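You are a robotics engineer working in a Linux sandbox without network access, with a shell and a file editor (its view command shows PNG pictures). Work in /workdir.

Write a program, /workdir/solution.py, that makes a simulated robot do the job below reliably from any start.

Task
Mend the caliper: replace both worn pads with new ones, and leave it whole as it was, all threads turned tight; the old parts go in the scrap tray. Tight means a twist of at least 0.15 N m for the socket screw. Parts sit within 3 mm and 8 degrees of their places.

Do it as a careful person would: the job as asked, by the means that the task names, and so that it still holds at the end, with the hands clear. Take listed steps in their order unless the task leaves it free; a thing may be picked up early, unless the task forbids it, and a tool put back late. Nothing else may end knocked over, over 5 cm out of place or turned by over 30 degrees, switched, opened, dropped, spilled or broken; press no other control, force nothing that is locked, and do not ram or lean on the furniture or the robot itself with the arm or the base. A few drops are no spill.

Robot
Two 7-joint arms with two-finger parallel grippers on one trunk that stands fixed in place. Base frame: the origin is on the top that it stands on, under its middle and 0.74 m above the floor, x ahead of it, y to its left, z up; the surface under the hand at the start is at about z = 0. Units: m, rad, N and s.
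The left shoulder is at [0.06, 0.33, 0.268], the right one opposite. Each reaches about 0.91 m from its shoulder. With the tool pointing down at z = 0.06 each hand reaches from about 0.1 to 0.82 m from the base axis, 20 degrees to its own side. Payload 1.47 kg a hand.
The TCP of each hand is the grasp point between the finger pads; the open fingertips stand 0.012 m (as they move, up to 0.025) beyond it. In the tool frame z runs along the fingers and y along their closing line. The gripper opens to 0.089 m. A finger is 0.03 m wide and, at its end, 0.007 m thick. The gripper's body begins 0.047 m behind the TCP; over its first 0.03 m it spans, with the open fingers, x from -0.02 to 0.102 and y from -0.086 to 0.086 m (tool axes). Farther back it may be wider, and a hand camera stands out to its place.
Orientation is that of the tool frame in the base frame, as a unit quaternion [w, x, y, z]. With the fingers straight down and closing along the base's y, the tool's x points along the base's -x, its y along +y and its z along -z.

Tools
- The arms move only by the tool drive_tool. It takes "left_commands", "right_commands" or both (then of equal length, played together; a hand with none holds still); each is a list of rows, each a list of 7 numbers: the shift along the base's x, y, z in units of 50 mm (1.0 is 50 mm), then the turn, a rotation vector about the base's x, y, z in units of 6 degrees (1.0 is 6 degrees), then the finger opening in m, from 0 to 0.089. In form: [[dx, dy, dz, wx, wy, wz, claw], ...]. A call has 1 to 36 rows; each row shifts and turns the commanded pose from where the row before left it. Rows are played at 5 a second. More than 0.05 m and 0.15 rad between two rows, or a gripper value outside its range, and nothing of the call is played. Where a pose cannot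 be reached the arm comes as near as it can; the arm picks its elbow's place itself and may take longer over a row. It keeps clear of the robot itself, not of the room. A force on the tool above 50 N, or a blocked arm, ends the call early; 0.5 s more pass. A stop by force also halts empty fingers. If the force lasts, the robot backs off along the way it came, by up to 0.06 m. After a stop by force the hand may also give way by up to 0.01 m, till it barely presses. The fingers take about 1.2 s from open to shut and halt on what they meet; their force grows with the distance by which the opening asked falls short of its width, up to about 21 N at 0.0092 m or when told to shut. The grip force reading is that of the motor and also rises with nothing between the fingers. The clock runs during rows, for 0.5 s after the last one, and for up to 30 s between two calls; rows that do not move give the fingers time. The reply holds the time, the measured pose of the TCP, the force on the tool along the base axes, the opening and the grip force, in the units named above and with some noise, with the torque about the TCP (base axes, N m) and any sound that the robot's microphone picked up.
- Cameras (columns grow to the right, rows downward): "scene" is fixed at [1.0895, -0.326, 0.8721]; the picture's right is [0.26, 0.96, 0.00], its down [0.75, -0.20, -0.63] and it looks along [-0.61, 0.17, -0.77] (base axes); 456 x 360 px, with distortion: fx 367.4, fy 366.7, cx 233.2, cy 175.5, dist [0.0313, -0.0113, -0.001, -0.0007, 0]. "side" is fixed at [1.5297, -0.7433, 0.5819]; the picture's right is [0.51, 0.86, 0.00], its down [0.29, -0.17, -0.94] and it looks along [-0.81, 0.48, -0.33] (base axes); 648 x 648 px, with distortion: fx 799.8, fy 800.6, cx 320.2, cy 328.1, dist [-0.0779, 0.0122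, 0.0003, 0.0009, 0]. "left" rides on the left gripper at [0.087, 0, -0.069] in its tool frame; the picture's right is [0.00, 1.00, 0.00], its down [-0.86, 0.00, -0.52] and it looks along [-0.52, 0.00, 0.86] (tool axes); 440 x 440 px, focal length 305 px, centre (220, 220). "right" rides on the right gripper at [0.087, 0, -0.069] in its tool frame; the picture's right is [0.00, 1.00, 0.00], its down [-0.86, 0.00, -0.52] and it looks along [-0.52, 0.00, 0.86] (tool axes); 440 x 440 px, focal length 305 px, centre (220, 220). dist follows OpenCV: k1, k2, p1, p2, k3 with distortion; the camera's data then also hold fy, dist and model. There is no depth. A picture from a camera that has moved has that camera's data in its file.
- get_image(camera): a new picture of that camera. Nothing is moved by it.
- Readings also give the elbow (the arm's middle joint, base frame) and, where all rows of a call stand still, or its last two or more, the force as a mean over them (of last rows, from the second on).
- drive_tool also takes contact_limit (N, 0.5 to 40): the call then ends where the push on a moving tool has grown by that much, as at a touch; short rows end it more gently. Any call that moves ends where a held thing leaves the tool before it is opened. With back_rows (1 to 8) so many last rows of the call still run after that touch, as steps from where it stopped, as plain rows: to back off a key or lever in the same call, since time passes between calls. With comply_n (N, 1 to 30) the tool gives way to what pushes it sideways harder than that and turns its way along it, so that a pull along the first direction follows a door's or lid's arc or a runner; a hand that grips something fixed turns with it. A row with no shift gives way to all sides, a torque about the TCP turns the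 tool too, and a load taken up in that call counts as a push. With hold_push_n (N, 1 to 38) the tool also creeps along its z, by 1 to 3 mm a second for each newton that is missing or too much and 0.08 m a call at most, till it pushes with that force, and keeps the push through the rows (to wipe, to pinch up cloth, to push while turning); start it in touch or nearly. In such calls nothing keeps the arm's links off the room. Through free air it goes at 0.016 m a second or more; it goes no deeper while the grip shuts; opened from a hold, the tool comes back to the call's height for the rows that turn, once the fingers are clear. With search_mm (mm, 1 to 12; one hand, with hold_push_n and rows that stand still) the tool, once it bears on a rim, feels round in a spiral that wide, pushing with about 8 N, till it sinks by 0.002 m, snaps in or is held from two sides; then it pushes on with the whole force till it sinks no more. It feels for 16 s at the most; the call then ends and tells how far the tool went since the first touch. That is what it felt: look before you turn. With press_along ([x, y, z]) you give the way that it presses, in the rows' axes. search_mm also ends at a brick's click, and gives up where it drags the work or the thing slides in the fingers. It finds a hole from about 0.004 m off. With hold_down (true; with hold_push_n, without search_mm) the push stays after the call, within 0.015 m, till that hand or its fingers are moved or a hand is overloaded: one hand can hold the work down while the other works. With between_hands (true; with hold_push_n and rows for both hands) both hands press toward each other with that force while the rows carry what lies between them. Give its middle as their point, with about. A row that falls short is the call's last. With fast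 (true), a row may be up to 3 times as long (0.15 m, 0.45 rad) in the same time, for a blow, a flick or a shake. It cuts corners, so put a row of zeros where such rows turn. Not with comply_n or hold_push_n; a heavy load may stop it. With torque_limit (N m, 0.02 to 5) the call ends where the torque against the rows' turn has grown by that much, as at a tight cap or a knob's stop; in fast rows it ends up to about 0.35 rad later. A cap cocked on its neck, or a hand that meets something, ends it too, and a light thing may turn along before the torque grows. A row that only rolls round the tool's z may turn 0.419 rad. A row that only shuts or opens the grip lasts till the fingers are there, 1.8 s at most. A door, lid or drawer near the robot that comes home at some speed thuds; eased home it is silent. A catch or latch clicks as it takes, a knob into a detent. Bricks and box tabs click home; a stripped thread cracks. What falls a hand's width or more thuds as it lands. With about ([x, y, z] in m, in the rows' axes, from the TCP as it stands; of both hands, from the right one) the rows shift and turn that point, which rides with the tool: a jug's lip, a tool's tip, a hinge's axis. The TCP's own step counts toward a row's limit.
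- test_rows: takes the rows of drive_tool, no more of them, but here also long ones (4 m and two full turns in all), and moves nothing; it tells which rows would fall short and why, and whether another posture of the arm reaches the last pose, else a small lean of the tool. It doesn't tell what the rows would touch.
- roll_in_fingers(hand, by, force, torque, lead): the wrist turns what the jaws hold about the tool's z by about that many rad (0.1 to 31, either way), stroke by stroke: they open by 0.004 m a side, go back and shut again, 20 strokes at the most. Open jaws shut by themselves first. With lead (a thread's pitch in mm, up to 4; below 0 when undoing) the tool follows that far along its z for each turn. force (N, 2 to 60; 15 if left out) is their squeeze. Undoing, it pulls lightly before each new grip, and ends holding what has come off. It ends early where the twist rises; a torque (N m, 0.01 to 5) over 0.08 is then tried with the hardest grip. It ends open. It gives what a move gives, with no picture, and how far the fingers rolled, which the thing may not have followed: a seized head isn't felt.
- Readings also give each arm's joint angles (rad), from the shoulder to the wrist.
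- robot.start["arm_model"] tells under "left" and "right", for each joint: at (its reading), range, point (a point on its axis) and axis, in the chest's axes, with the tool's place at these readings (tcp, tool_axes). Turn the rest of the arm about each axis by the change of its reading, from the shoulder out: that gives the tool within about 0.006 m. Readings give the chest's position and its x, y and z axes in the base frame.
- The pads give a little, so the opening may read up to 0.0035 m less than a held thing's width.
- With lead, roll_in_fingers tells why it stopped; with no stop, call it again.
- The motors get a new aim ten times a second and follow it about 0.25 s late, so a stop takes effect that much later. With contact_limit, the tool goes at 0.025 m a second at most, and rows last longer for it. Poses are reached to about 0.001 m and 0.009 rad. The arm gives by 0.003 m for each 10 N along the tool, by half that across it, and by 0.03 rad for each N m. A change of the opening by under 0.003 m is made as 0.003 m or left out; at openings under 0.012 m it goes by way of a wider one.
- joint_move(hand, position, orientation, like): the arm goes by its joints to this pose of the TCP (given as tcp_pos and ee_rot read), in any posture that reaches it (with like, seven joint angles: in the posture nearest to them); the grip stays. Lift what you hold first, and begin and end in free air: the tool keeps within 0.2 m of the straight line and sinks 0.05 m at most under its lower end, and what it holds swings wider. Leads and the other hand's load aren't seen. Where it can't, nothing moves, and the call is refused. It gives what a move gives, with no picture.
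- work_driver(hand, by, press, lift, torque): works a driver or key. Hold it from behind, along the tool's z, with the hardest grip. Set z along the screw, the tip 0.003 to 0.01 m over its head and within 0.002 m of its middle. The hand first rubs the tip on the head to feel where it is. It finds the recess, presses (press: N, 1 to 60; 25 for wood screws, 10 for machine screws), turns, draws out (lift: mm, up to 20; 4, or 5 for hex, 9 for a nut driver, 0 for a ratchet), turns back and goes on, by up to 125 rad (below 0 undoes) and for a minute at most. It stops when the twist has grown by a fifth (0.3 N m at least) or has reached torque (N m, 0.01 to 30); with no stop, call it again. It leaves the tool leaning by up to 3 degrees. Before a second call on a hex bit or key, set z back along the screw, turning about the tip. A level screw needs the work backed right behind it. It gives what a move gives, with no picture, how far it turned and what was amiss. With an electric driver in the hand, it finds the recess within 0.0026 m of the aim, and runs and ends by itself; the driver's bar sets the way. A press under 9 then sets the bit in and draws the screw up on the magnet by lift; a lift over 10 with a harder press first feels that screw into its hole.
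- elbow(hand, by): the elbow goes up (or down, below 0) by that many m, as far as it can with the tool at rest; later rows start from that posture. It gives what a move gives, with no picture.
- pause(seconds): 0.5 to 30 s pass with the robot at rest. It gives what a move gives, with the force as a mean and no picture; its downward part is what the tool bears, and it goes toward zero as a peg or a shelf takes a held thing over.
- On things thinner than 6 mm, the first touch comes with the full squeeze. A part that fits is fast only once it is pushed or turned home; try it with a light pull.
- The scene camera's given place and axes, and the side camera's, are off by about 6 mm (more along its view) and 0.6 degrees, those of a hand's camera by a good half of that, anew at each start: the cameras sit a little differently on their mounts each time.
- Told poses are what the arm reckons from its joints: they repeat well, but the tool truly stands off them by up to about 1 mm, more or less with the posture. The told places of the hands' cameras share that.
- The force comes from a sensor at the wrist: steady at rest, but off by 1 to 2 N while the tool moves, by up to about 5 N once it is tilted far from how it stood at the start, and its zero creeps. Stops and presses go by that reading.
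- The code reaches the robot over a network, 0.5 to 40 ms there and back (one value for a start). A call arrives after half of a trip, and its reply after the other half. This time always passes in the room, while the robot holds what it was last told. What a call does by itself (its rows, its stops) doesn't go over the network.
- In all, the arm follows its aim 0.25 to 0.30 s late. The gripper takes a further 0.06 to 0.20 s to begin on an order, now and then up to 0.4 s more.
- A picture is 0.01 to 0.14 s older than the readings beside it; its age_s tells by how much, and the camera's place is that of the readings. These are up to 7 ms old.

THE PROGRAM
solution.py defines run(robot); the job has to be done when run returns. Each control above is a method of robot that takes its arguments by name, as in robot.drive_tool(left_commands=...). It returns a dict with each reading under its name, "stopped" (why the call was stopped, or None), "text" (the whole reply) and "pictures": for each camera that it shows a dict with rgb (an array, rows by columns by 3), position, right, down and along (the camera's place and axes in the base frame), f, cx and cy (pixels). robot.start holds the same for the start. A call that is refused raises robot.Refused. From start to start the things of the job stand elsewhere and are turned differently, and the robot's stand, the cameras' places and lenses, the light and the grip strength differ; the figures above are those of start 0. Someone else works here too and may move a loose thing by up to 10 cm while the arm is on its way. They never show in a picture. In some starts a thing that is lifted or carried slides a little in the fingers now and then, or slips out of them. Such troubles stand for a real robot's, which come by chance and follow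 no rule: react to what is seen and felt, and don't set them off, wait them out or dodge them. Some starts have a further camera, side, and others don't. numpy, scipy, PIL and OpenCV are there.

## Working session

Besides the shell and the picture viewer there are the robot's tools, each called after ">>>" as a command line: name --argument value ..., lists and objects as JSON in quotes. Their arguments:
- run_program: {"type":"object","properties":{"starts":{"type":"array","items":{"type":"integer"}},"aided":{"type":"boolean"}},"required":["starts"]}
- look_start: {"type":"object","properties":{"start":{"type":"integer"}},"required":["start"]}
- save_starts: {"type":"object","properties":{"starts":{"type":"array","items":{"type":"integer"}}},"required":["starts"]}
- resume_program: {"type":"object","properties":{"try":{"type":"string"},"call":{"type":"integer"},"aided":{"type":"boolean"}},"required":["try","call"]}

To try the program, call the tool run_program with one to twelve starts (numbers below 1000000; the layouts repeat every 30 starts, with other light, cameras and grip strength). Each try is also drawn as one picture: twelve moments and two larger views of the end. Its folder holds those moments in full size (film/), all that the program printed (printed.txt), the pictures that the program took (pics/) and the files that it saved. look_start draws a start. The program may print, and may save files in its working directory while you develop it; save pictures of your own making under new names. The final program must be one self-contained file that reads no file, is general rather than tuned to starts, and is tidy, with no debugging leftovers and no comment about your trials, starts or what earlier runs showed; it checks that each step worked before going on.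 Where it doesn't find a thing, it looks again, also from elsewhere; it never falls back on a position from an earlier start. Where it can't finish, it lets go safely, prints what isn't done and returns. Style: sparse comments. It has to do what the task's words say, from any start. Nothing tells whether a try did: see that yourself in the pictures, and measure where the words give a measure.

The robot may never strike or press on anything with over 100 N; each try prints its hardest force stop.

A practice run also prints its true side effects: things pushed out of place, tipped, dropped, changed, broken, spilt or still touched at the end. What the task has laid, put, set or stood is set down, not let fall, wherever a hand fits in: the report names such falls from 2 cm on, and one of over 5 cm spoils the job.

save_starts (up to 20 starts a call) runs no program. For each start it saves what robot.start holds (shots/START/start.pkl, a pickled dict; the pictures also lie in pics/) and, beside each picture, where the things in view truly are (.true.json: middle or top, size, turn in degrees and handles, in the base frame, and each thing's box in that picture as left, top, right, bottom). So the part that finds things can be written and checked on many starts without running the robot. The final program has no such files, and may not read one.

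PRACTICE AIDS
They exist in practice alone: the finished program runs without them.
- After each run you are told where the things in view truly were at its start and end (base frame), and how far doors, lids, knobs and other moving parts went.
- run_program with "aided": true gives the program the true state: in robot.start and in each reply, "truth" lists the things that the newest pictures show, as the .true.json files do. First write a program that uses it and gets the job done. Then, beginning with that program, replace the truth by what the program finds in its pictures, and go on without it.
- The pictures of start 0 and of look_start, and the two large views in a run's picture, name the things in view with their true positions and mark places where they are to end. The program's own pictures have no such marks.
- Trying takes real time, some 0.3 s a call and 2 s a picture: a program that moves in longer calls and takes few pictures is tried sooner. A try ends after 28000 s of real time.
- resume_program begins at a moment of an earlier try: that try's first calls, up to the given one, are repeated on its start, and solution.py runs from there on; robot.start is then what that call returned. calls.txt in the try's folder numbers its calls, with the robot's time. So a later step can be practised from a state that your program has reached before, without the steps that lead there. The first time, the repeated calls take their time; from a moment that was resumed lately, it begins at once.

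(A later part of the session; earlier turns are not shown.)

```bash
cd /workdir && cat src/70_screws.py src/80_job.py
```

```text
# ---------------------------------------------------------------- screws

PITCH, THREAD, SOCKET = 1.25 * MM, 7.3 * MM, 4.3 * MM
HEAD_TOP, BAR_TOP = 0.128, 0.1285
TIGHT = 0.35


class Fitter(Keeper):
    """Turns the screws with the key, stroke by stroke, and follows them by the depth of its tip."""

    def head(self, end):
        """The top of a screw's head when it is home."""
        return at(self.things['caliper'].pose, (0, end * 0.058, HEAD_TOP))

    def sweep(self, head, hold):
        """The widest range of the key's yaw, in whole sixths of a turn, that the arm can follow over a head."""
        step, good = rad(5), []
        for yaw in np.arange(72) * step:
            postures = [self.arm.posture(flat(*head[:2], yaw, head[2] + h) @ inv(hold), roll=2.73) for h in (0, 0.03)]
            good.append(all(p is not None for p in postures) and self.room(postures[:1], 0.018) > 0.008)
        count, first = max((len(list(itertools.takewhile(bool, good[k:] + good[:k]))), k) for k in range(72))
        middle, half = (first + (count - 1) / 2) * step, np.clip((count - 1) // 12, 0, 5) * np.pi / 6
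        return middle - half, middle + half

    def take_key(self):
        if self.held:
            return
        key, heads = self.things['key'], [self.head(end) for end in (-1, 1)]
        choice = []
        for grip in sorted(GRIPS[KEY], key=lambda grip: grip.cost):
            if all(grip.cost <= other.cost for other in choice) and self.reaches(key.pose @ grip.tool, grip) is not None:
                span = min(np.ptp(self.sweep(head, inv(grip.tool))) for head in heads)
                choice += [grip._replace(cost=grip.cost + max(4 - span, 0))] * int(span > 1)
        if not choice:
            raise Trouble('the key cannot be worked on the screws')
        self.take(key, lambda: [(0, key.pose)], choice)

    def return_key(self):
        key, holder = self.things['key'], self.things['holder']
        for _ in range(3):
            if key.base is holder and abs(key.pose[:3, 0] @ holder.pose[:3, 0]) < 0.35:
                return
            self.take_key()
            self.bring_home(key)
            if not key.base:
                break
        raise Trouble('the key is not back in its holder')

    def key_at(self, point, yaw):
        return flat(*point[:2], yaw, point[2]) @ inv(self.hold)

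    def tip(self, tool):
        return at(tool, self.hold[:3, 3])

    def key_yaw(self, near):
        return near + wrap(yaw_of(self.arm.aim @ self.hold) - near)

    def arc(self, point, start, end, step=0.41):
        """Steps that turn the key on its tip; they may be long only as far as the hand just rolls."""
        tool = inv(self.hold)
        rolls = norm(tool[:2, 2]) < np.sin(rad(12.5))
        step = min(step, max(0.14, rolls * 1.5 * MM / max(norm(tool[:2, 3]), MM)))
        count = max(int(np.ceil(abs(end - start) / step)), 1)
        return [(self.key_at(point, yaw), 0) for yaw in np.linspace(start, end, count + 1)[1:]]

    def press(self, steps, **options):
        """Plays steps while the key is pushed down."""
        arm = self.arm
        done = arm.play(steps, hold_push_n=5, press_along=[0, 0, -1], **options)
        arm.aim = raised(arm.aim, arm.pose[2, 3] - arm.aim[2, 3] - done * 1.5 * MM)
        self.check_hold()

    def hop(self, point, height):
        """Lifts the key's tip to height and takes it over to point."""
        arm = self.arm
        way = [arm.aim, raised(arm.aim, max(height - self.tip(arm.aim)[2], 0))]
        way += [self.key_at(np.r_[point[:2], z], self.key_yaw(0)) for z in (height, point[2])]
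        arm.play([step for A, B in zip(way, way[1:]) for step in arm.leg(A, B) * 2])
        self.check_move()

    def feel(self, point, gap):
        """Touches down on a point from gap above it. Gives how much higher the tip came to rest."""
        self.hop(point + Z * gap, HEAD_TOP + 0.017)
        self.press([(self.arm.aim, 0)] * 8)
        trace('felt', self.tip(self.arm.pose)[2] - point[2], self.arm.force)
        return self.tip(self.arm.pose)[2] - point[2]

    def feel_screw(self, end):
        """Feels the key's length on the bar and then the rim of a screw's head. Gives how far that stands out."""
        arm, caliper = self.arm, self.things['caliper']
        longer = self.feel(at(caliper.pose, (0, end * 0.026, BAR_TOP)), 0.005)
        self.hold = inv(arm.pose) @ raised(arm.pose @ self.hold, -longer)
        return self.feel(at(caliper.pose, (0, end * 0.0525, HEAD_TOP)), THREAD + 0.006)

    def ready_key(self, end, way):
        """Brings the key over the bar near a screw and sights both. Grips the key anew if it has slid far."""
        arm, caliper = self.arm, self.things['caliper']
        spot = at(caliper.pose, (0, end * 0.026, BAR_TOP + 0.022))
        for _ in range(8):
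            self.take_key()
            yaws = np.linspace(*self.sweep(self.head(end), self.hold)[::way], 20)
            yaw = next((yaw for yaw in yaws if arm.posture(self.key_at(spot + Z * 0.008, yaw), roll=2.75) is not None), None)
            if yaw is not None:
                self.travel(self.key_at(spot, yaw))
                view = arm.view()
                self.gauge(view)
                self.locate(caliper, view)
                slide = gap_between(inv(self.grasp.tool), self.hold)
                first, last = self.sweep(self.head(end), self.hold)
                if -0.009 < slide[2] < 0.013 and abs(slide[4]) < 0.11 and first < last:
                    return first, last
            self.return_key()
        raise Trouble('the key does not stay put in the fingers')

    def draw_key(self, height):
        """Draws the key up till its tip is at height, working it loose if it binds."""
        arm = self.arm
        for wiggle in (0.05, -0.1, 0.1, -0.1, 0.1, 0):
            free = arm.move(raised(arm.aim, max(height - self.tip(arm.aim)[2], 0)), 0.004, contact_limit=10)
            self.check_hold()
            if free and self.tip(arm.pose)[2] > height - 1.5 * MM:
                return
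            trace('BINDS', free, arm.force, arm.moment, self.tip(arm.pose)[2] - height)
            arm.aim = raised(arm.aim, arm.pose[2, 3] - arm.aim[2, 3])
            if not free:
                arm.play(self.arc(self.tip(arm.aim) - Z * MM, self.key_yaw(0), self.key_yaw(0) + wiggle) * 2)
        raise Trouble('the key is stuck in a screw')

    def stroke(self, head, rise, start, end, step=0.41, **options):
        """Sets the key into a head that stands at rise and turns it. Gives the rise that its tip then tells."""
        arm = self.arm
        over = head + Z * (rise + 0.0035)
        self.draw_key(max(over[2], self.tip(arm.pose)[2] + 0.003))
        trace('  drawn', (self.tip(arm.pose) - head) * 1000, arm.force)
        back = self.arc(self.tip(arm.aim), self.key_yaw((start + end) / 2), start)
        arm.play(back + arm.leg(back[-1][0], self.key_at(over, start)))
        self.check_move()
        arm.settle(arm.aim, self.hold[:3, 3], 0.7 * MM)
        trace('  poised', (self.tip(arm.pose) - over) * 1000, arm.force, arm.moment)
        self.press([(arm.aim, 0)] * 3 + self.arc(over, start, end, step), **options)
        trace('stroke', (self.tip(arm.pose) - head) * 1000 + [0, 0, 4.3], arm.force, arm.moment, arm.joints[[2, 6]], arm.stopped)
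        return self.tip(arm.pose)[2] - head[2] + SOCKET

    def tighten(self, head, end):
        """Goes on turning a seated screw in small steps. True once the twist is well over what is asked."""
        arm = self.arm
        yaw, twist = self.key_yaw(end + 2.6), 0
        while twist < TIGHT and yaw > end - 0.1:
            steps = self.arc(np.r_[head[:2], self.tip(arm.aim)[2]], yaw, yaw - 0.1, 0.05)
            self.press(steps + steps[-1:] * 2)
            twist, yaw = arm.moment[2], yaw - 0.1
            trace('tighten', twist, self.tip(arm.pose)[2] - head[2] + SOCKET)
        for _ in range(8):
            if arm.moment[2] > 0.08:
                arm.play(self.arc(self.tip(arm.aim), yaw, yaw + 0.04) * 2)
                yaw += 0.04
                trace('eased', arm.moment)
        return twist >= TIGHT

    def run_out(self, head, rise, first, last):
        """Undoes a screw by the rest of its thread, and on till it turns without rising. False if the key misses."""
        gain = (last - first) / (2 * np.pi) * PITCH
        left, idle = THREAD - rise + PITCH, 0
        while left > 0 or idle < 1.3 * PITCH:
            told = self.stroke(head, rise, first, last)
            if not -0.0028 < told - rise < gain + 0.0024:
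                return False
            told, left = min(told, rise + idle + gain + 0.3 * MM, THREAD), left - gain
            idle, rise = (0, told) if told > rise + 0.4 * MM else (idle + gain, rise)
        return True

    def run_in(self, head, rise, first, last):
        """Does a screw up till it is tight, or till the key misses or the screw won't go on. True if tight."""
        gain, idle = (first - last) / (2 * np.pi) * PITCH, 0
        while idle < 2 * PITCH:
            near = rise - idle < gain + 0.6 * MM
            told = self.stroke(head, rise, first, last, 0.14 if near else 0.41, torque_limit=0.15)
            if not -0.002 - gain < told - rise < 0.0027:
                break
            idle, rise = (0, told) if told < rise - 0.3 * MM else (idle + gain, rise)
            if self.arm.stopped and (rise - idle > 0.002 or self.tighten(head, last)):
                return rise - idle <= 0.002
        return False

    def work_screw(self, end, undo):
        """Turns a screw out till it is free of its thread, or in till it is tight."""
        way, run = (1, self.run_out) if undo else (-1, self.run_in)
        done, best, fumbles = False, -np.inf, 0
        while fumbles < len(FUMBLES) - 1:
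            first, last = self.ready_key(end, -way if done else way)[::way]
            rise = self.feel_screw(end)
            if not -0.002 < rise < THREAD + 0.003:
                fumbles += 3
                continue
            best, fumbles = (way * rise, 0) if way * rise > best + 0.5 * MM else (best, fumbles + 1)
            if done and (rise > THREAD + (-0.8 if fumbles else 0.3) * MM if undo else rise < 0.9 * MM):
                return self.draw_key(HEAD_TOP + 0.025)
            done = run(self.head(end) + FUMBLES[fumbles] * 1.3, rise, first, last)
            self.draw_key(HEAD_TOP + 0.023)
            if fumbles % 4 == 3 and not done:
                self.return_key()
        self.draw_key(HEAD_TOP + 0.025)
        raise Unturned('a screw could not be turned ' + ('out' if undo else 'tight'))

# ---------------------------------------------------------------- the job

class Job(Fitter):
    def prepare(self):
        self.things, self.near = {}, []
        self.find_caliper()
        self.find_leaflet()
        self.calibrate()
        caliper = self.things['caliper']
        self.add('bar', BAR, BAR_SEAT, caliper)
        _, holder, rack = (self.find(name) for name in ('tray', 'holder', 'rack'))
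        rack.shape, holder.shape = RACK, HOLDER
        self.add('key', KEY, KEY_IN_HOLDER, holder)
        for k in (0, 1):
            self.add(f'new pad {k + 1}', NEW_PAD, PADS_IN_RACK[k], rack)
            self.add(f'worn pad {k + 1}', WORN_PAD, PAD_SEATS[k], caliper)
            self.add(f'spring {k + 1}', SPRING, SPRING_SEATS[k], caliper)

    def set_aside(self, name):
        part = self.things[name]
        if part.base or part.pose[2, 3] > 0.01:
            self.put(None, self.take(part, lambda: self.free_places(part)), 0.02, 0.008)

    def take_off_bar(self):
        try:
            self.set_aside('bar')
        except Stuck:
            for end in (-1, 1):
                self.work_screw(end, True)
            raise

    def scrap(self, name):
        pad, tray = self.things[name], self.things['tray']
        if pad.base is tray:
            return
        place = self.take(pad, lambda: self.tray_places((56, 46, 36, 20)), [g for g in PAD_GRIPS if g.width > 0.02])
        self.put(tray, inv(tray.pose) @ place, 0.045, 0.03)
        foot = pad.pose[:3, 3] * [1, 1, 0] + Z * 0.009
        pad.pose = pose(foot, turn(np.cross(pad.pose[:3, 2], -Z) * np.arcsin(pad.pose[2, 2])) @ pad.pose[:3, :3])
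        view = self.look(tray.pose[:3, 3], 0.33)
        if view and self.locate(tray, view):
            self.lose(pad, 'may have missed the tray')

    def fit(self, name, seats, entry, slack=3.5 * MM):
        """Puts a part into one of the seats, which are given in the caliper's frame."""
        part, caliper = self.things[name], self.things['caliper']
        for tries_left in range(3, -1, -1):
            if part.base is caliper:
                misses = [gap_between(caliper.pose @ seat, part.pose) for seat in seats]
                trace('fitted', name, min(misses, key=norm))
                if any(norm(miss[:3]) < 2.6 * MM and norm(miss[3:]) < rad(6) for miss in misses):
                    return
            if tries_left:
                place = self.take(part, lambda: [(0, caliper.pose @ seat) for seat in seats])
                seat = min(seats, key=lambda seat: norm(gap_between(caliper.pose @ seat, place)))
                self.put(caliper, seat, entry, slack)
        raise Trouble(f'the {name} does not sit right')

    def fit_pad(self, k):
        pad = self.things[f'new pad {k + 1}']
        self.fit(pad.name, self.pad_seats(pad, self.things['caliper'], NEW_PAD_SEATS), 0.054)

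    def fit_spring(self, k):
        caliper = self.things['caliper']
        pad = min((inv(caliper.pose) @ t.pose for t in self.things.values() if t.shape is NEW_PAD),
                  key=lambda T: norm(T[:3, 3] - SPRING_SEATS[k][:3, 3]))
        x, y, _ = at(pad, Z * 0.06)
        seat = SPRING_SEATS[k].copy()
        seat[:2, 3] = x, (y + seat[1, 3]) / 2
        self.fit(f'spring {k + 1}', [seat, seat @ spin(Z * np.pi)], 0.022)

    def fit_screw(self, k):
        """Looks for a screw in its hole in the bar, and puts it there if it is not."""
        name, caliper = f'screw {k + 1}', self.things['caliper']
        if name not in self.things:
            self.add(name, SCREW, SCREW_SEATS[k], caliper)
        screw = self.things[name]
        view = screw.base and self.look(screw.pose[:3, 3], 0.2)
        if view:
            screw.pose, share = sight(SCREW, screw.pose, view, spread_of(4, 4, 1, 1, 1, 1), self.boxes(screw))
            trace('screw', share, gap_between(caliper.pose @ SCREW_SEATS[k], screw.pose))
            if share < 0.4:
                self.lose(screw, 'is not in the bar')
        self.fit(name, yawed(SCREW_SEATS[k], np.arange(0, 360, 10)), 0.02)

    def do_up(self, k):
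        try:
            self.work_screw(2 * k - 1, False)
        except Unturned:
            self.return_key()
            self.fit_screw(k)
            raise

    def steps(self):
        both = (0, 1)
        return ([(f'undo screw {k + 1}', partial(self.work_screw, 2 * k - 1, True)) for k in both]
                + [('put the key down', self.return_key), ('take off the bar', self.take_off_bar)]
                + [(f'take off spring {k + 1}', partial(self.set_aside, f'spring {k + 1}')) for k in both]
                + [(f'scrap worn pad {k + 1}', partial(self.scrap, f'worn pad {k + 1}')) for k in both]
                + [(f'fit new pad {k + 1}', partial(self.fit_pad, k)) for k in both]
                + [(f'fit spring {k + 1}', partial(self.fit_spring, k)) for k in both]
                + [('fit the bar', partial(self.fit, 'bar', [BAR_SEAT, BAR_SEAT @ spin(Z * np.pi)], 0.02, 0.005))]
                + [(f'tighten screw {k + 1}', partial(self.do_up, k)) for k in both]
                + [('put the key back', self.return_key)])

    def attempt(self, step):
        """Does a step. Where it fails, puts things in order and tries again."""
        for tries_left in range(9, -1, -1):
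            try:
                if tries_left < 9 and 'key' in self.things:
                    self.recover()
                return step()
            except (Trouble, self.robot.Refused) as trouble:
                trace('TROUBLE', trouble)
                if not tries_left:
                    raise

    def withdraw(self):
        """Sets down what the hand still holds and takes the hand up, clear of the work."""
        arm = self.arm
        with suppress(Trouble, self.robot.Refused):
            if self.held:
                self.rise(0.2, 0.01)
                self.bring_home(self.held)
        if self.held:
            arm.move(raised(arm.aim, -arm.aim[2, 3]), 0.01, contact_limit=5)
            arm.grip(self.grasp.claw)
        arm.move(raised(arm.aim, max(0.24 - arm.aim[2, 3], 0)), 0.02)


def run(robot):
    job = Job(robot)
    steps = [('find the things', job.prepare)] + job.steps()
    for k, (_, step) in enumerate(steps):
        try:
            job.attempt(step)
        except (Trouble, robot.Refused) as trouble:
            print(f'Stopped: {trouble}. Not done: {", ".join(name for name, _ in steps[k:])}.')
            break
    else:
        print('Both pads are replaced and both screws are tight.')
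    job.withdraw()
```

```bash
cd /workdir && cat src/30_vision.py; cat build.py e4.py devtail.py lg.sh ed.py
```

```text
# ---------------------------------------------------------------- pictures

def camera_pose(picture):
    u, _, vt = np.linalg.svd(np.c_[picture['right'], picture['down'], picture['along']])
    return pose(picture['position'], u @ vt)


class View:
    """One picture with its camera's pose and the boxes of the hand that may hide things in it."""

    def __init__(self, picture, mount=np.eye(4), blinds=()):
        self.rgb = np.asarray(picture['rgb'])[..., :3]
        self.told = camera_pose(picture)
        self.camera = self.told @ mount
        self.focal = float(picture['f']), float(picture.get('fy', picture['f']))
        self.centre = float(picture['cx']) - 0.5, float(picture['cy']) - 0.5
        self.dist = [float(k) for k in picture.get('dist', (0, 0))[:2]]
        self.size = np.array(self.rgb.shape[1::-1])
        self.blinds = list(blinds)
        self.tone = cv2.GaussianBlur(np.sqrt(self.rgb.astype(np.float32) / 255 + 0.02), (0, 0), 0.7)

    def pixels(self, x, y, z):
        """Columns and rows of points given in the camera's frame."""
        z = np.maximum(z, 1e-3)
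        x, y = np.clip(x / z, -1.5, 1.5), np.clip(y / z, -1.5, 1.5)
        if any(self.dist):
            r2 = x * x + y * y
            bulge = 1 + r2 * (self.dist[0] + self.dist[1] * r2)
            x, y = x * bulge, y * bulge
        return x * self.focal[0] + self.centre[0], y * self.focal[1] + self.centre[1]

    def project(self, points, camera=None):
        return np.transpose(self.pixels(*at(inv(self.camera if camera is None else camera), points).T))

    def inside(self, uv, rim=3):
        return ((uv > rim) & (uv < self.size - 1 - rim)).all(-1)

    def read(self, maps, layers, points, shifts):
        """For each shift of the points, the values of their layers there and which of them are in the picture."""
        to_camera, (width, height) = inv(self.camera), self.size.tolist()
        u, v = self.pixels(*(np.float32(at(to_camera, points).T[:, None])
                             + np.float32(to_camera[:3, :3] @ shifts.T)[..., None]))
        inside = (u > 1) & (u < width - 2) & (v > 1) & (v < height - 2)
        cells = ((v + 0.5).astype(np.int32) + np.int32(layers * height)) * width + (u + 0.5).astype(np.int32)
        return maps.take(cells, mode='clip'), inside

    @cached_property
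    def tint_maps(self):
        """For each tint, how well each pixel suits it, from 0 to 255."""
        rgb = cv2.GaussianBlur(self.rgb.astype(np.float32), (0, 0), 0.8) + 2
        plain = (rgb.max(2) < 1.35 * rgb.min(2)) & (rgb.mean(2) > 60)
        rgb = rgb / np.median(rgb[plain] if plain.any() else rgb.reshape(-1, 3), axis=0)
        hue, *rest = cv2.split(cv2.cvtColor(rgb.astype(np.float32), cv2.COLOR_RGB2HSV))
        planes = [(hue + 60) % 360 - 60] + rest
        return np.array([np.uint8(255 * np.prod([np.clip(np.minimum(plane - lo, hi - plane) / blur + 0.5, 0, 1)
                                                 for plane, (lo, hi), blur in zip(planes, bounds, (6, 0.1, 0.15))], 0))
                         for bounds in TINTS.values()])

    @cached_property
    def edge_maps(self):
        """For eight directions, the distance in eighths of a pixel to an edge that runs across it."""
        gx, gy = (cv2.Sobel(self.tone, -1, *d, scale=1 / 8) for d in ((1, 0), (0, 1)))
        xx, xy, yy = (gx * gx).sum(2), (gx * gy).sum(2), (gy * gy).sum(2)
        strength, angle = np.sqrt(xx + yy), 0.5 * np.arctan2(2 * xy, xx - yy)
        v, u = np.indices(strength.shape, np.float32)
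        sides = [cv2.remap(strength, u + s * np.cos(angle), v + s * np.sin(angle), cv2.INTER_LINEAR) for s in (-1, 1)]
        crest = (strength >= np.maximum(*sides)) & (strength > 0.014)
        edges = [crest & (np.abs(np.cos(angle - k * np.pi / 8)) > np.cos(0.3)) for k in range(8)]
        return np.array([np.uint8(np.minimum(cv2.distanceTransform(np.uint8(~edge), cv2.DIST_L2, 3), 31) * 8 + 0.5)
                         for edge in edges])

    def without(self, boxes):
        """This view with all clues wiped out where the boxes show."""
        mask, view = np.zeros(self.rgb.shape[:2], np.uint8), copy.copy(self)
        for B, half in boxes:
            cv2.fillConvexPoly(mask, cv2.convexHull(np.int32(self.project(at(B, CORNERS * half)))), 255)
        view.tint_maps, view.edge_maps = self.tint_maps & ~mask, self.edge_maps | mask
        return view

    def edges_of(self, shape, T, others):
        """The shape's edge points that show, with their pixels and the normals there."""
        points, ways = at(T, shape.edges[:, :3]), shape.edges[:, 3:6] @ T[:3, :3].T
        sides = np.cross(ways, points - self.camera[:3, 3])
        points = points + sides * shape.edges[:, 6:] / (norm(sides, axis=1, keepdims=True) + 1e-9)
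        shows = ~hidden(self.camera[:3, 3], points, placed(T, shape.boxes) + others + self.blinds)
        uv = self.project(points[shows])
        along = self.project(points[shows] + ways[shows] * MM) - uv
        normals = along[:, ::-1] * [-1, 1] / (norm(along, axis=1, keepdims=True) + 1e-9)
        return points[shows], uv, normals

    def edge_offsets(self, uv, normals, radius):
        """How far along each normal the likeliest edge lies, and a weight for it."""
        steps = np.arange(-radius - 1, radius + 1.01, 0.25)
        probe = (uv[:, None] + normals[:, None] * steps[:, None]).astype(np.float32)
        tone = cv2.remap(self.tone, probe[..., 0], probe[..., 1], cv2.INTER_CUBIC)
        rise, steps = norm(tone[:, 4:] - tone[:, :-4], axis=2), steps[3:-3]
        before, mid, after = rise[:, :-2], rise[:, 1:-1], rise[:, 2:]
        merit = (mid >= before) * (mid > after) * np.minimum(mid, 0.12) * np.exp(-0.85 * (steps / radius) ** 2)
        best = np.arange(len(uv)), merit.argmax(1)
        fine = 0.125 * (before - after)[best] / np.minimum((before - 2 * mid + after)[best], -1e-9)
        found = (merit[best] > 0) & (mid[best] > 0.015) & self.inside(uv)
        return steps[best[1]] + np.clip(fine, -0.25, 0.25), found * np.minimum(mid[best] / 0.06, 1)


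def grid(a, b, span, step):
    """Shifts on a square lattice in the plane of the directions a and b."""
    ticks = np.arange(-round(span / step), round(span / step) + 1) * step
    return (ticks[:, None, None] * a + ticks[:, None] * b).reshape(-1, 3)


def thinned(count, most):
    return np.linspace(0, count - 1, min(count, most)).astype(int)


def scan(shape, poses, shifts, views, others=(), blur=2 * MM):
    """The best of the poses, each tried with each shift, by edges and colours; with its score from 0 to 1."""
    best, middle = (-1, poses[0]), poses[0][:3, 3]
    views = [view for view in views if view.inside(view.project(middle), -250)]
    for T in poses:
        total, count = np.zeros((2, 2, len(shifts)))
        for view in views:
            points, _, normals = view.edges_of(shape, T, list(others))
            layers = np.round(np.arctan2(normals[:, 1], normals[:, 0]) / (np.pi / 8)).astype(int) % 8
            reach = np.clip(blur * view.focal[0] / norm(middle - view.camera[:3, 3]), 1, 8)
            clues = [(view.edge_maps, layers, points, np.exp(-0.5 * (np.arange(256) / 8 / reach) ** 2))]
            if len(shape.dots):
                dots = at(T, shape.dots)
                shows = ~hidden(view.camera[:3, 3], dots, placed(T, shape.boxes) + list(others) + view.blinds)
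                clues.append((view.tint_maps, shape.tints[shows], dots[shows], np.arange(256) / 255))
            for k, (maps, layers, points, worth) in enumerate(clues):
                some = thinned(len(points), 120)
                values, inside = view.read(maps, layers[some], points[some], shifts)
                total[k] += (np.float32(worth).take(values) * inside).sum(1)
                count[k] += inside.sum(1)
        scores = (total / (count + 12))[:2 if len(shape.dots) else 1].mean(0)
        if scores.max() > best[0]:
            best = scores.max(), pose(T[:3, 3] + shifts[scores.argmax()], T[:3, :3])
    return best


def refine(shape, T, views, spread, others=(), axes=None, radii=(4, 3, 2.5, 2, 1.5, 1.5)):
    """Fits the edges. The pose may move by about spread (3 shifts, 3 turns) in the frame axes.

    Gives the pose and the share of the edge points that lie on an edge."""
    axes = flat(*T[:2, 3], yaw_of(T), T[2, 3]) if axes is None else axes
    start, twist, share = T, np.zeros(6), 0.0
    for radius in radii:
        A, b, hits = [np.diag(1 / np.asarray(spread))], [-twist / spread], []
        for view in views:
            points, uv, normals = view.edges_of(shape, T, list(others))
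            if not view.inside(uv).any():
                continue
            offsets, weights = view.edge_offsets(uv, normals, radius)
            hits += list(((np.abs(offsets) < 0.9) & (weights > 0.3))[view.inside(uv)])
            ways = [np.tile(w, (len(uv), 1)) for w in axes[:3, :3].T]
            ways += [np.cross(w, points - axes[:3, 3]) for w in ways]
            slopes = np.array([((view.project(points + w * 1e-5) - uv) * normals).sum(1) / 1e-5 for w in ways]).T
            weights = np.sqrt(weights / (1 + (offsets / (0.35 * radius)) ** 2)) / 0.7
            A.append(slopes * weights[:, None])
            b.append(offsets * weights)
        twist = twist + np.linalg.lstsq(np.vstack(A), np.concatenate(b), rcond=None)[0]
        T = axes @ nudged(np.eye(4), twist) @ inv(axes) @ start
        share = sum(hits) / (len(hits) + 5)
    return T, share


def spread_of(x, y, z, rx, ry, rz):
    """A spread from mm and degrees."""
    return np.r_[np.array([x, y, z]) * MM, rad([rx, ry, rz])]


STANDING = spread_of(5, 5, 0.4, 0.15, 0.15, 4)


def yawed(T, angles):
    return [nudged(T, np.r_[0, 0, 0, 0, 0, a]) for a in rad(angles)]


def search(shape, poses, views, span, others=()):
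    """Finds a thing that stands on the bench within span of one of the poses."""
    _, T = scan(shape, poses, grid(X, Y, span, 6 * MM), views, others, 4 * MM)
    return scan(shape, yawed(T, np.arange(-8, 9, 2)), grid(X, Y, 7.5 * MM, 1.5 * MM), views, others, 1.2 * MM)


def sight(shape, T, view, spread, others):
    """Fits a shape near the pose T. Gives the pose and the share of its edges that match."""
    _, found = scan(shape, yawed(T, np.degrees(spread[5]) * np.array([0, -1, -0.5, 0.5, 1])),
                    grid(X, Y, 2 * spread[0], spread[0] / 3), [view], others, spread[0] / 3)
    kept, moved = (refine(shape, start, [view], spread, others, radii=(3, 2.5, 2, 1.5, 1.5)) for start in (T, found))
    return moved if moved[1] > kept[1] + 0.05 else kept


def climb(shape, T, views, others):
    """Fits a shape that may lie any way, from a rough pose. Gives the pose and the share of its edges that match."""
    cube = np.array(list(itertools.product(range(-2, 3), repeat=3)))
    for step in np.array([4, 4, 3, 3, 2, 2, 1.5, 1]) * MM:
        middle = pose(at(T, shape.middle))
        turns = [middle @ spin(way * step * 55) @ inv(middle) @ T for way in np.vstack([0 * X, X, Y, Z, -X, -Y, -Z])]
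        _, T = scan(shape, turns, cube * step, views, others, step * 0.8)
    return refine(shape, T, views, spread_of(2, 2, 2, 3, 3, 3), others, pose(at(T, shape.middle)))


def likely_spots(views, tint, height, width, centre, radius):
    """The places on the bench, within radius of centre, where most of a colour shows at that height."""
    x, y = np.meshgrid(*(np.arange(-radius, radius, 0.01) + c for c in centre[:2]))
    total, seen = np.zeros(x.shape), np.full(x.shape, 0.5)
    for view in views:
        values, inside = view.read(view.tint_maps, TINT[tint], np.c_[x.flat, y.flat, 0 * x.ravel()], Z[None] * height)
        total, seen = total + (values * inside).reshape(x.shape), seen + inside.reshape(x.shape)
    heat, spots = cv2.GaussianBlur(total / seen, (0, 0), width / 0.03), []
    heat[np.hypot(x - centre[0], y - centre[1]) > radius] = -1
    for _ in range(5):
        k = heat.argmax()
        spots.append((x.flat[k], y.flat[k]))
        heat[np.hypot(x - x.flat[k], y - y.flat[k]) < max(0.6 * width, 0.05)] = -1
    return spots


def mount_from(shape, T, views):
    """The hand camera's true pose against its told one, and the pose of the shape, from several views."""
    points = shape.edges[::4, :3]
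    targets = []
    for view in views:
        _, own = search(shape, yawed(T, (-10, 0, 10)), [view], 24 * MM)
        own, share = refine(shape, own, [view], spread_of(4, 4, 6, 1, 1, 2), axes=own @ pose(Z * 0.1),
                            radii=(5, 4, 3, 3, 2, 2, 1.5, 1.5))
        if share > 0.5:
            targets.append((view, view.project(at(own, points))))
    if len(targets) < 3:
        return None
    spread = np.r_[spread_of(4, 4, 5, 0.6, 0.6, 0.6), spread_of(30, 30, 0.3, 0.05, 0.05, 20)]

    def misses(x):
        mount, stand = nudged(np.eye(4), (x * spread)[:6]), nudged(T, (x * spread)[6:])
        return np.concatenate([x] + [0.2 * (view.project(at(stand, points), view.told @ mount) - uv).ravel()
                                     for view, uv in targets])

    x = least_squares(misses, np.zeros(12), loss='soft_l1').x
    if np.sqrt(np.mean(misses(x)[12:] ** 2)) / 0.2 > 1.2:
        return None
    return nudged(np.eye(4), (x * spread)[:6]), nudged(T, (x * spread)[6:])
import sys,glob,base64,re
src=''.join(open(f).read() for f in sorted(glob.glob('src/*.py')))
if len(sys.argv)>1 and sys.argv[1]!='final':
    src+=open('devtail.py').read()
    if len(sys.argv)>2: src+='\nBLOB=%r\n'%base64.b64encode(open(sys.argv[2],'rb').read()).decode()
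    src+=open(sys.argv[1]).read()
else:
    src=re.sub(r' as trouble:\n(\s*trace\()',r':\n\1',src)
    src=''.join(l for l in src.splitlines(True) if not re.match(r'\s*trace\(',l))
    assert 'trace' not in src
compile(src,'s','exec'); open('solution.py','w').write(src); print(src.count('\n'),'lines')
def run(robot): dev_run(robot)

# ---- development only
import pickle, base64, traceback, time as _time
np.set_printoptions(precision=4, suppress=True, linewidth=200)
_LAST = {}
def trace(*a):
    out = []
    for x in a:
        if isinstance(x, np.ndarray) and x.shape == (6,): x = np.round(x * 1000, 1)
        if isinstance(x, (float, np.floating)): x = round(float(x), 4)
        if isinstance(x, str) and x.startswith('stopped in row'): x = x[:70].replace('the force on the tool changed by as m', 'TOUCH')
        out.append(x)
    head = '[%d %.0fs]' % (_LAST.get('n', 0), _LAST.get('t', 0))
    with open('log.txt', 'a') as f: print(head, *out, file=f)
    if a[0] in ('TROUBLE', 'FORCED DROP') and _LAST.get('said') != str(out):
        _LAST['said'] = str(out); print(head, *out)
class Spy:
    def __init__(s, robot, extra=None):
        s._r = robot; s.Refused = robot.Refused; s.start = dict(extra or {}); s.start.update(robot.start)
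        if extra: s.start['pictures'] = extra['pictures']
    def __getattr__(s, k):
        f = getattr(s._r, k)
        def g(**kw):
            r = f(**kw); _LAST['n'] = _LAST.get('n', 0) + 1; _LAST['t'] = r.get('t', _LAST.get('t', 0))
            for t in (r.get('truth') or []) if k == 'get_image' else []:
                if 'centre' in t:
                    key = (t['name'], tuple(t['centre']), t.get('yaw'))
                    if key not in _LAST.setdefault('seen', set()):
                        _LAST['seen'].add(key); _LAST['n'] > 16 and trace('     TRUE', t['name'], t['centre'], t.get('yaw'), t.get('size'))
            ex = [l for l in r['text'].split('\n') if l and not l.startswith(('left_', 'right_', 'chest', 't:', 'stops so far', 'left joints', 'right joints'))]
            if ex and k != 'get_image': trace('  <%s>' % k, ' | '.join(ex)[:330].replace('the force on the tool changed by as much as was asked; the commanded pose now lies on the row\'s line, as far along as the tool got', 'TOUCH'))
            return r
        return g
SHAPES = {k: v for k, v in globals().items() if isinstance(v, Shape)}
def save_state(job, tag):
    name = lambda s: next(k for k, v in SHAPES.items() if v is s)
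    st = dict(n=_LAST['n'], side=job.arm.side, mount=job.arm.mount, home=job.arm.home, claw=job.arm.claw, aim=job.arm.aim,
              things=[(t.name, name(t.shape), t.pose, t.base and t.base.name) for t in job.things.values()],
              seats={t.name: [(b.name, T) for b, T in t.seats] for t in job.things.values()}, lost=[t.name for t in job.things.values() if t.lost], held=job.held and job.held.name, hold=job.hold, grasp=tuple(getattr(job, 'grasp', ()) or ()), tag=tag,
              start={k: (v if k != 'pictures' else dict.fromkeys(v)) for k, v in job.robot.start.items() if k in ('arm_model', 'pictures')})
    pickle.dump(st, open('state_%03d.pkl' % _LAST['n'], 'wb')); trace('STATE', tag)
def load_state(cls, robot, blob):
    st = pickle.loads(base64.b64decode(blob)); _LAST['n'] = st['n']
    job = cls(Spy(robot, st['start'])); job.arm = a = [a for a in job.arms if a.side == st['side']][0]
    a.mount, a.home, a.claw, a.aim = st['mount'], st['home'], st['claw'], st['aim']
    for n, s, T, b in st['things']: job.add(n, SHAPES[s], T)
    for n, s, T, b in st['things']: job.things[n].base = b and job.things[b]
    job.held, job.hold = st['held'] and job.things[st['held']], st['hold']
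    for t in job.things.values():
        t.seats = [(job.things[b], T) for b, T in st['seats'][t.name]] if 'seats' in st else [(t.base, inv(t.base.pose) @ t.pose)] if t.base else []
    for n in st.get('lost', ()): job.things[n].lost = True
    if len(st['grasp']) == 5: job.grasp = Grip(*st['grasp'])
    return job, st['tag']

def dev_run(robot, stop=99):
    if 'BLOB' in globals():
        job, tag = load_state(Job, robot, BLOB); first = 0 if isinstance(tag, str) else tag
    else:
        job = Job(Spy(robot)); job.attempt(job.prepare); first = 0; save_state(job, 0)
        for t in job.things.values(): trace(t.name, t.pose[:3, 3], np.degrees(yaw_of(t.pose)))
    try:
        for k, (name, step) in list(enumerate(job.steps()))[first:stop]:
            trace('=====', k, name); _LAST['step'] = k; job.attempt(step); save_state(job, k + 1)
        job.withdraw(); print('ALL DONE')
    except Exception:
        trace(traceback.format_exc()); print(traceback.format_exc()[-300:]); job.arm.view(); job.fixed_views()
#!/bin/bash
# condensed log
grep -v -e '> stopped.*TOUCH' -e '   drawn' -e 'TRUE \(leaflet\|brake cal\|pad holder\|scrap tray\|key holder\)' $(ls runs/$1/log.txt runs/$1/printed.txt 2>/dev/null | head -1) | sed -E 's/ \[0\.[0-9]+, 0\.[0-9]+, 0\.[0-9]+\]$//; s/stopped in row [0-9]+ \(\w+ hand\): TOUCHu/T/; s/  +/ /g' | cut -c1-${2:-170}
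def sub(p,old,new):
    p='src/'+p if not p.startswith('./') else p
    s=open(p).read(); assert s.count(old)==1,(p,s.count(old),old); open(p,'w').write(s.replace(old,new))
def between(p,a,b,new):
    p='src/'+p; s=open(p).read(); i=s.index(a); j=s.index(b,i) if b else len(s); open(p,'w').write(s[:i]+new+s[j:])
```

```bash
cd /workdir && ls runs | tail -12; grep -h -n "left the tool" runs/042_*/log.txt runs/032_*/printed.txt | cut -c1-420 | head -40
```

```text
036_start149
037_start149
038_start149
039_start149
040_start149
041_start6
042_start155
042_start156
042_start157
042_start159
042_start160
042_start161
145:[155 298s]   <drive_tool> stopped in row 7 (right hand): the held thing left the tool; the comma
146:[155 298s] lift stopped stopped in row 7 (right hand): the held thing left the tool; the comma [-0.4 -0.4 -0.2]
197:[227 408s]   <drive_tool> stopped in row 6 (right hand): the held thing left the tool; the comma
198:[227 408s] lift stopped stopped in row 6 (right hand): the held thing left the tool; the comma [-0.2 -0.1 -0.6]
295:[346 583s]   <drive_tool> stopped in row 3 (right hand): the held thing left the tool; the comma
193:[208 419s]   <joint_move> stopped (right hand): the held thing left the tool; the commanded pose is now the measured one
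327:[370 694s]   <drive_tool> right hand out of reach, approached as far as the arm can: row 5 (row 5: the arm would meet the other arm; short by 0.006 m and 0.0 rad) | stopped in row 6 (right hand): the held thing left the tool; the commanded pose is now the measured one
444:[506 893s]   <drive_tool> heard: thud | stopped in row 3 (right hand): the held thing left the tool; the commanded pose is now the measured one
84:[117 222s]   <drive_tool> stopped in row 12 (right hand): the held thing left the tool; the comm
132:[172 308s]   <drive_tool> stopped in row 11 (right hand): the held thing left the tool; the comm
407:[483 1126s]   <drive_tool> stopped in row 31 (right hand): the held thing left the tool; the comm
1131:[1222 2309s]   <joint_move> heard: thud | stopped (right hand): the held thing left the tool; the commanded pose is now the measured one
1176:[1283 2404s]   <drive_tool> heard: thud | stopped in row 3 (right hand): the held thing left the tool; the commanded pose is now the measured one
```

```bash
cd /workdir && ./lg.sh 042_start156 200 | sed -n 1,150p
```

```text
[7 10s] leaflet 1 0.4832 [ 0.4007 -0.4693] -96.0
[7 10s] leaflet 7 0.7518 [ 0.36 -0.4753] 123.0
[17 23s] find tray 1 0.7609 [0.2505 0.0038 0. ] [0.93, 0.93] [0.2487 0.0023] 49.0872
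[19 26s] find holder 1 0.8371 [ 0.5999 -0.3983 0. ] [0.92, 0.34] [ 0.5935 -0.392 ] 149.455
[21 29s] find rack 1 0.5983 [ 0.7779 -0.2833 0. ] [0.61, 0.94] [ 0.7689 -0.279 ] 112.0587
[21 29s] STATE 0
[21 29s] caliper [ 0.5659 -0.1413 0. ] 135.0626
[21 29s] leaflet [ 0.36 -0.4753 0. ] 123.0
[21 29s] bar [ 0.5659 -0.1413 0.109 ] 135.0626
[21 29s] tray [ 0.2487 0.0023 -0.0002] 49.0872
[21 29s] holder [ 0.5935 -0.392 -0.0001] 149.455
[21 29s] rack [ 0.7689 -0.279 -0.0006] 112.0587
[21 29s] key [ 0.6237 -0.4098 0.0058] -120.545
[21 29s] new pad 1 [ 0.7976 -0.2674 0.0052] 112.0587
[21 29s] worn pad 1 [ 0.583 -0.1241 0.038 ] 135.0626
[21 29s] spring 1 [ 0.5829 -0.1243 0.09 ] 135.0626
[21 29s] new pad 2 [ 0.7518 -0.2859 0.0052] 112.0587
[21 29s] worn pad 2 [ 0.5487 -0.1585 0.038 ] -44.9374
[21 29s] spring 2 [ 0.5489 -0.1584 0.09 ] 135.0626
[21 29s] ===== 0 undo screw 1
[21 29s] take key 0.018 [ 0. 0. -1.] [ 0.6237 -0.4098 0.0058]
[24 35s] locate holder 0.8853 [ 0.2 -0.3 -0. -2.1 -0.3 1.4]
[24 35s] inspect key 0.856 [-0.2 0.1 0.1 0.5 2.1 0.9]
[26 36s] locate holder 0.8814 [-0.2 -0. -0.1 0.6 -1.1 0.3]
[26 36s] inspect key 0.8273 [ 0.9 -0. 0. -0.3 -9.4 -0.2]
[28 40s] gripped 0.0175 [ 0.5 0.3 -0.4 -2.6 4.3 -4.5] [-0.1 0.13 0.27]
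[32 49s] TRUE hex key [0.584, -0.124, 0.198] 53.0
[32 49s] gauge wide 4 0.662 0.863 [ -1. -2.3 1.2 -14.3 3.4 0.3]
[32 49s] gauge key 0.863 [-2.4 -0.6 1.2 -6. 13.4 0.3] 0.0175
[32 49s] SLID
[34 53s] felt 0.0006 [-1.09 -0.35 3.11]
[36 57s] felt 0.0008 [-0.88 -0.2 2.11]
[37 58s] BINDS True [ 0. 0.2 -0.4] [-0.04 0. 0.01] -0.0018
[39 60s] poised [-0.2819 -0.2209 -0.1016] [ 0.1 0.2 -0.4] [-0.02 0. 0.01]
[40 64s] stroke [-2.2988 -0.2726 1.0235] [-3.3 -1.7 5.1] [-0.13 0.25 0.02] [ 0.75 -2.389] None
[42 69s] poised [-0.325 -0.445 -1.5084] [ 0. 0.2 -0.3] [-0.04 -0.01 0.01]
[43 73s] stroke [-2.2332 -0.4646 1.4197] [-2.3 0.2 4.5] [-0.05 0.17 0. ] [ 0.681 -2.416] None
[45 77s] poised [-0.2542 -0.3963 -1.2085] [-0.3 0.2 -0.6] [-0.04 -0.06 0.01]
[46 82s] stroke [-1.9095 0.0462 2.3237] [-2.9 -0.9 4.2] [-0.05 0.15 0. ] [ 0.641 -2.429] None
[48 86s] poised [-0.225 0.155 -0.6184] [-0.1 0. -0.8] [-0.01 -0.01 0.02]
[49 91s] stroke [-1.5577 -0.266 3.0161] [-2.2 -0.7 4.9] [-0.14 0.15 -0.01] [ 0.616 -2.433] None
[51 95s] settle [0.202 0.6843 2.0078]
[52 96s] poised [-0.202 0.2157 0.1922] [ 0. 0.5 -0.9] [-0.09 0.01 -0.01]
[53 100s] stroke [-1.6101 -0.0438 3.9237] [-4.2 -1.9 5.1] [-0.22 0.24 -0.01] [ 0.602 -2.44 ] None
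[54 102s] BINDS True [-0.4 0. -0.9] [-0.02 -0.06 0.02] -0.0017
[56 106s] poised [-0.0686 0.4424 -0.6129] [-0.4 0.3 -0.7] [-0.06 -0.06 0. ]
[57 110s] stroke [-1.4548 -0.017 4.4213] [-4.6 -1.3 5. ] [-0.19 0.25 -0.02] [ 0.59 -2.442] None
[58 111s] BINDS True [-0.2 0.4 0.1] [-0.07 -0.01 0. ] -0.0022
[60 115s] poised [ 0.0533 -0.0033 -0.315 ] [ 0. 0.5 -0.5] [-0.07 0. 0. ]
[61 119s] stroke [-1.0435 -0.0457 5.1203] [-3.7 -1.8 5.5] [-0.19 0.21 -0.02] [ 0.586 -2.449] None
[62 120s] BINDS True [ 0.1 0.4 -0.7] [-0.07 0.01 0.01] -0.0015
[64 125s] poised [-0.1051 0.4184 0.588 ] [ 0. 0.4 -0.3] [-0.07 0. -0.01]
[65 129s] stroke [-1.099 -0.3676 5.6235] [-4.1 -0.8 5.3] [-0.21 0.3 -0.01] [ 0.585 -2.449] None
[66 130s] BINDS True [-0.3 0.1 -0.7] [-0.02 -0.05 0. ] -0.002
[68 134s] poised [-0.102 0.6157 0.2849] [ 0. 0.5 -0.7] [-0.08 -0.01 -0.01]
[69 138s] stroke [-0.9811 0.0184 6.1129] [-3.8 -0.8 5. ] [-0.14 0.22 -0.01] [ 0.581 -2.447] None
[71 143s] settle [0.6786 0.4234 1.0008]
[72 144s] settle [-0.4624 -0.7641 -0.2968]
[73 145s] poised [ 0.2624 -0.3359 -0.1032] [ 0.1 0.3 -0.6] [-0.07 0.02 0.01]
[74 149s] stroke [-0.446 -0.1038 6.8159] [-1.8 -0.6 4.6] [-0.12 0.06 0. ] [ 0.579 -2.454] None
[76 154s] poised [ 0.298 -0.0843 -1.2076] [-0.7 0.1 -0.4] [-0.02 -0.09 0. ]
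[77 158s] stroke [-0.3354 -0.2229 6.616 ] [-1.9 -0.9 4.9] [-0.14 0.1 0. ] [ 0.579 -2.454] None
[79 162s] poised [ 0.0533 0.0967 -1.0097] [-0.6 0.1 -0.6] [-0.03 -0.09 0.02]
[80 166s] stroke [-0.3705 -0.3965 6.8127] [-2.5 -0.6 4.9] [-0.13 0.1 0.01] [ 0.579 -2.447] None
[81 168s] BINDS True [-0.4 0.2 -0.4] [-0.04 -0.05 0. ] -0.0016
[85 173s] TRUE socket screw [0.607, -0.1, 0.122] 109.0
[85 173s] TRUE hex key [0.585, -0.122, 0.199] -7.0
[85 173s] gauge key 0.7838 [-0.9 0.3 1.1 3.9 16.2 -0. ] 0.0175
[87 177s] felt -0.0009 [-1.18 -0.21 2.98]
[89 181s] felt 0.0082 [-1.34 -0.39 3.46]
[90 182s] STATE 1
[90 182s] ===== 1 undo screw 2
[92 189s] TRUE socket screw [0.607, -0.1, 0.122] 110.0
[92 189s] TRUE hex key [0.548, -0.159, 0.198] 48.0
[92 189s] gauge wide 0 0.5068 0.6081 [ 1.2 -0.6 1.1 -9.1 -10.1 -5.3]
[92 189s] gauge key 0.6081 [ 0.3 -1.3 1.1 -13.6 -0.1 -5.3] 0.0175
[94 194s] felt 0.0001 [-1.16 -0.19 3. ]
[96 198s] felt 0.0005 [-0.75 0.08 1.77]
[97 198s] BINDS True [ 0.1 0.3 -0.7] [-0.06 0.01 0. ] -0.0017
[99 200s] poised [-0.083 -0.6707 -0.507 ] [-0.4 0.3 -0.5] [-0.07 -0.06 0. ]
[100 204s] stroke [-0.8028 -0.3654 0.7674] [-2.5 -0.8 4.3] [-0.1 0.2 0. ] [ 0.173 -2.604] None
[102 209s] poised [-0.2426 0.2813 -1.5081] [-0.4 0.3 -0.6] [-0.06 -0.05 0. ]
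[103 213s] stroke [-0.7734 -0.0572 1.6635] [-2.3 -0.6 4.3] [-0.11 0.15 0. ] [ 0.216 -2.606] None
[105 218s] poised [-0.1119 0.492 -1.5024] [-0.1 0.4 -0.6] [-0.08 0. 0. ]
[106 222s] stroke [-0.6844 -0.1913 2.5667] [-2.7 -0.5 4.6] [-0.18 0.22 -0.02] [ 0.241 -2.604] None
[108 226s] poised [ 0.3175 0.152 -1.5067] [-0.2 0.4 -0.6] [-0.07 -0.04 0. ]
[109 230s] stroke [-0.9775 -0.0323 3.3737] [-3.3 -0.9 4.8] [-0.14 0.21 0.01] [ 0.251 -2.609] None
[111 235s] poised [-0.2351 -0.3465 -0.7078] [-0.1 0.4 -0.7] [-0.07 -0.01 0. ]
[112 239s] stroke [-0.9953 0.1032 4.4733] [-2.9 0.5 4. ] [-0.11 0.24 -0.02] [ 0.262 -2.604] None
[114 244s] poised [ 0.1749 0.3254 -1.0153] [ 0. 0.2 -0.3] [-0.05 0.01 0. ]
[115 248s] stroke [-0.951 -0.1286 5.6743] [-4. -1.3 6.5] [-0.14 0.31 -0.01] [ 0.269 -2.604] None
[117 252s] poised [ 0.1574 -0.0187 -1.212 ] [ 0. 0.4 -0.5] [-0.09 0.01 0. ]
[118 257s] stroke [-0.721 0.0891 6.4697] [-2.3 -0.8 4.5] [-0.15 0.07 -0.01] [ 0.274 -2.601] None
[120 261s] poised [-0.032 -0.1494 -1.0038] [-0.3 0.7 -0.3] [-0.13 -0.06 0. ]
[121 265s] stroke [-0.3588 -0.2588 6.87 ] [-2.3 -1.2 5. ] [-0.27 0.12 0. ] [ 0.276 -2.599] None
[123 270s] poised [-0.1825 -0.148 -1.21 ] [-0.1 0.6 -0.4] [-0.11 -0.02 0. ]
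[124 274s] stroke [-0.4732 -0.053 6.6635] [-2.2 -1. 4.4] [-0.15 0.15 0. ] [ 0.276 -2.601] None
[126 279s] poised [-0.1719 0.2213 -0.6067] [-0.4 0.2 -0.4] [-0.04 -0.06 0.01]
[127 283s] stroke [-0.4215 -0.0201 6.5697] [-1.2 -0.5 4. ] [-0.14 0.12 0.01] [ 0.278 -2.604] None
[130 286s] TRUE socket screw [0.525, -0.182, 0.122] -135.0
[130 286s] TRUE hex key [0.548, -0.159, 0.198] -12.0
[130 286s] gauge wide 4 0.5946 0.6849 [-0.2 0.3 0.8 3.9 9.6 -0.4]
[130 286s] gauge key 0.6849 [-0.3 0.2 0.8 1.7 10.2 -0.4] 0.0175
[132 290s] felt -0.0006 [-0.99 0.2 3.33]
[134 294s] felt 0.008 [-0.88 -0.11 3.31]
[135 295s] STATE 2
[135 295s] ===== 2 put the key down
[137 298s] TRUE socket screw [0.525, -0.182, 0.122] -136.0
[137 298s] TRUE hex key [0.624, -0.411, 0.102] -121.0
[137 298s] gauge key 0.8108 [-1.3 1. 0.4 7.3 17.2 -0.6] 0.0175
[137 298s] locate holder 0.8584 [ 0.1 -0.3 0.1 -1. -0.2 1.2]
[139 304s] lowered key 0.0003 T [-0.4 0.6 0.4] [ 0.7 0.6 0.3 1.5 0.7 -0.2]
[140 304s] TRUE hex key [0.624, -0.411, 0.054] -120.0
[140 304s] locate holder 0.8061 [ 0. 0.3 0.3 -1.2 0.3 -2.3]
[142 307s] STATE 3
[142 307s] ===== 3 take off the bar
[142 307s] take bar 0.024 [ 0. 0. -1.] [ 0.4061 -0.0411 0. ]
[145 311s] TRUE hex key [0.625, -0.41, 0.054] -120.0
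[145 311s] inspect bar 0.9481 [ 0.2 0.3 0.5 3. -7.3 -0.1]
[148 316s] gripped 0.0242 [ 0.1 0.2 -0.2 2.6 -1.5 -2.8] [-0.17 0.34 0.24]
[153 321s] TRUE retaining bar [0.406, -0.041, 0.041] 135.0
[153 321s] TRUE socket screw [0.447, 0.001, 0.037] 111.0
[153 321s] TRUE socket screw [0.365, -0.082, 0.037] -135.0
[153 321s] gauge bar 0.7143 [-0.2 0.1 -0.3 -1.4 -1.9 -1.3] 0.0242
[155 327s] lowered bar 0.0013 T [-0.5 0. -2. ] [ 0. 0.2 1.3 4.1 -1.1 2.2]
[157 330s] STATE 4
[157 330s] ===== 4 take off spring 1
[157 330s] take spring 1 0.035 [ 0. 0. -1.] [ 0.406 -0.2018 0.0004]
[160 333s] TRUE retaining bar [0.406, -0.041, 0.01] 135.0
[160 333s] TRUE socket screw [0.446, 0.001, 0.014] 110.0
[160 333s] TRUE socket screw [0.365, -0.082, 0.014] -135.0
[160 333s] inspect spring 1 0.9032 [ 0.2 0.2 0.3 -4.3 3.9 -2.3]
[163 338s] gripped 0.0355 [ 0.1 0.2 -0.4 0.1 -2.8 1.4] [-0.05 0.25 0.38]
[168 344s] TRUE pad spring [0.405, -0.202, 0.041] 135.0
[168 344s] gauge spring 1 0.7872 [ 0.6 0. -0.4 0.1 -8. -0.4] 0.0355
[170 350s] lowered spring 1 0.0004 T [0.2 0. 0.6] [ 0.4 -0.1 0.4 -0.1 2.7 0.8]
[172 352s] STATE 5
[172 352s] ===== 5 take off spring 2
[172 352s] take spring 2 0.035 [ 0. 0. -1.] [ 0.4863 -0.3015 0.0004]
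[174 354s] TRUE pad spring [0.406, -0.202, 0.009] 135.0
[174 354s] inspect spring 2 0.8495 [ 0.3 0.2 0.3 -12.5 9.7 2.8]
[175 355s] settle [-0.4096 -0.4412 -0.152 ]
[176 356s] settle [ 0.5535 0.6435 -0.1515]
[179 360s] gripped 0.0355 [-0.2 0.3 -0.5 1.2 2.3 -1.1] [-0.06 0.25 0.33]
[184 366s] TRUE pad spring [0.486, -0.302, 0.041] 75.0
[184 366s] gauge spring 2 0.766 [ 0.3 0.1 -0.8 3.3 21.6 -2.6] 0.0355
[184 366s] SLID
[186 373s] lowered spring 2 -0.0006 T [-0.1 0.1 1.1] [ 0.4 0.1 -0.6 -5. -4.7 -2.8]
[188 375s] STATE 6
[188 375s] ===== 6 scrap worn pad 1
```

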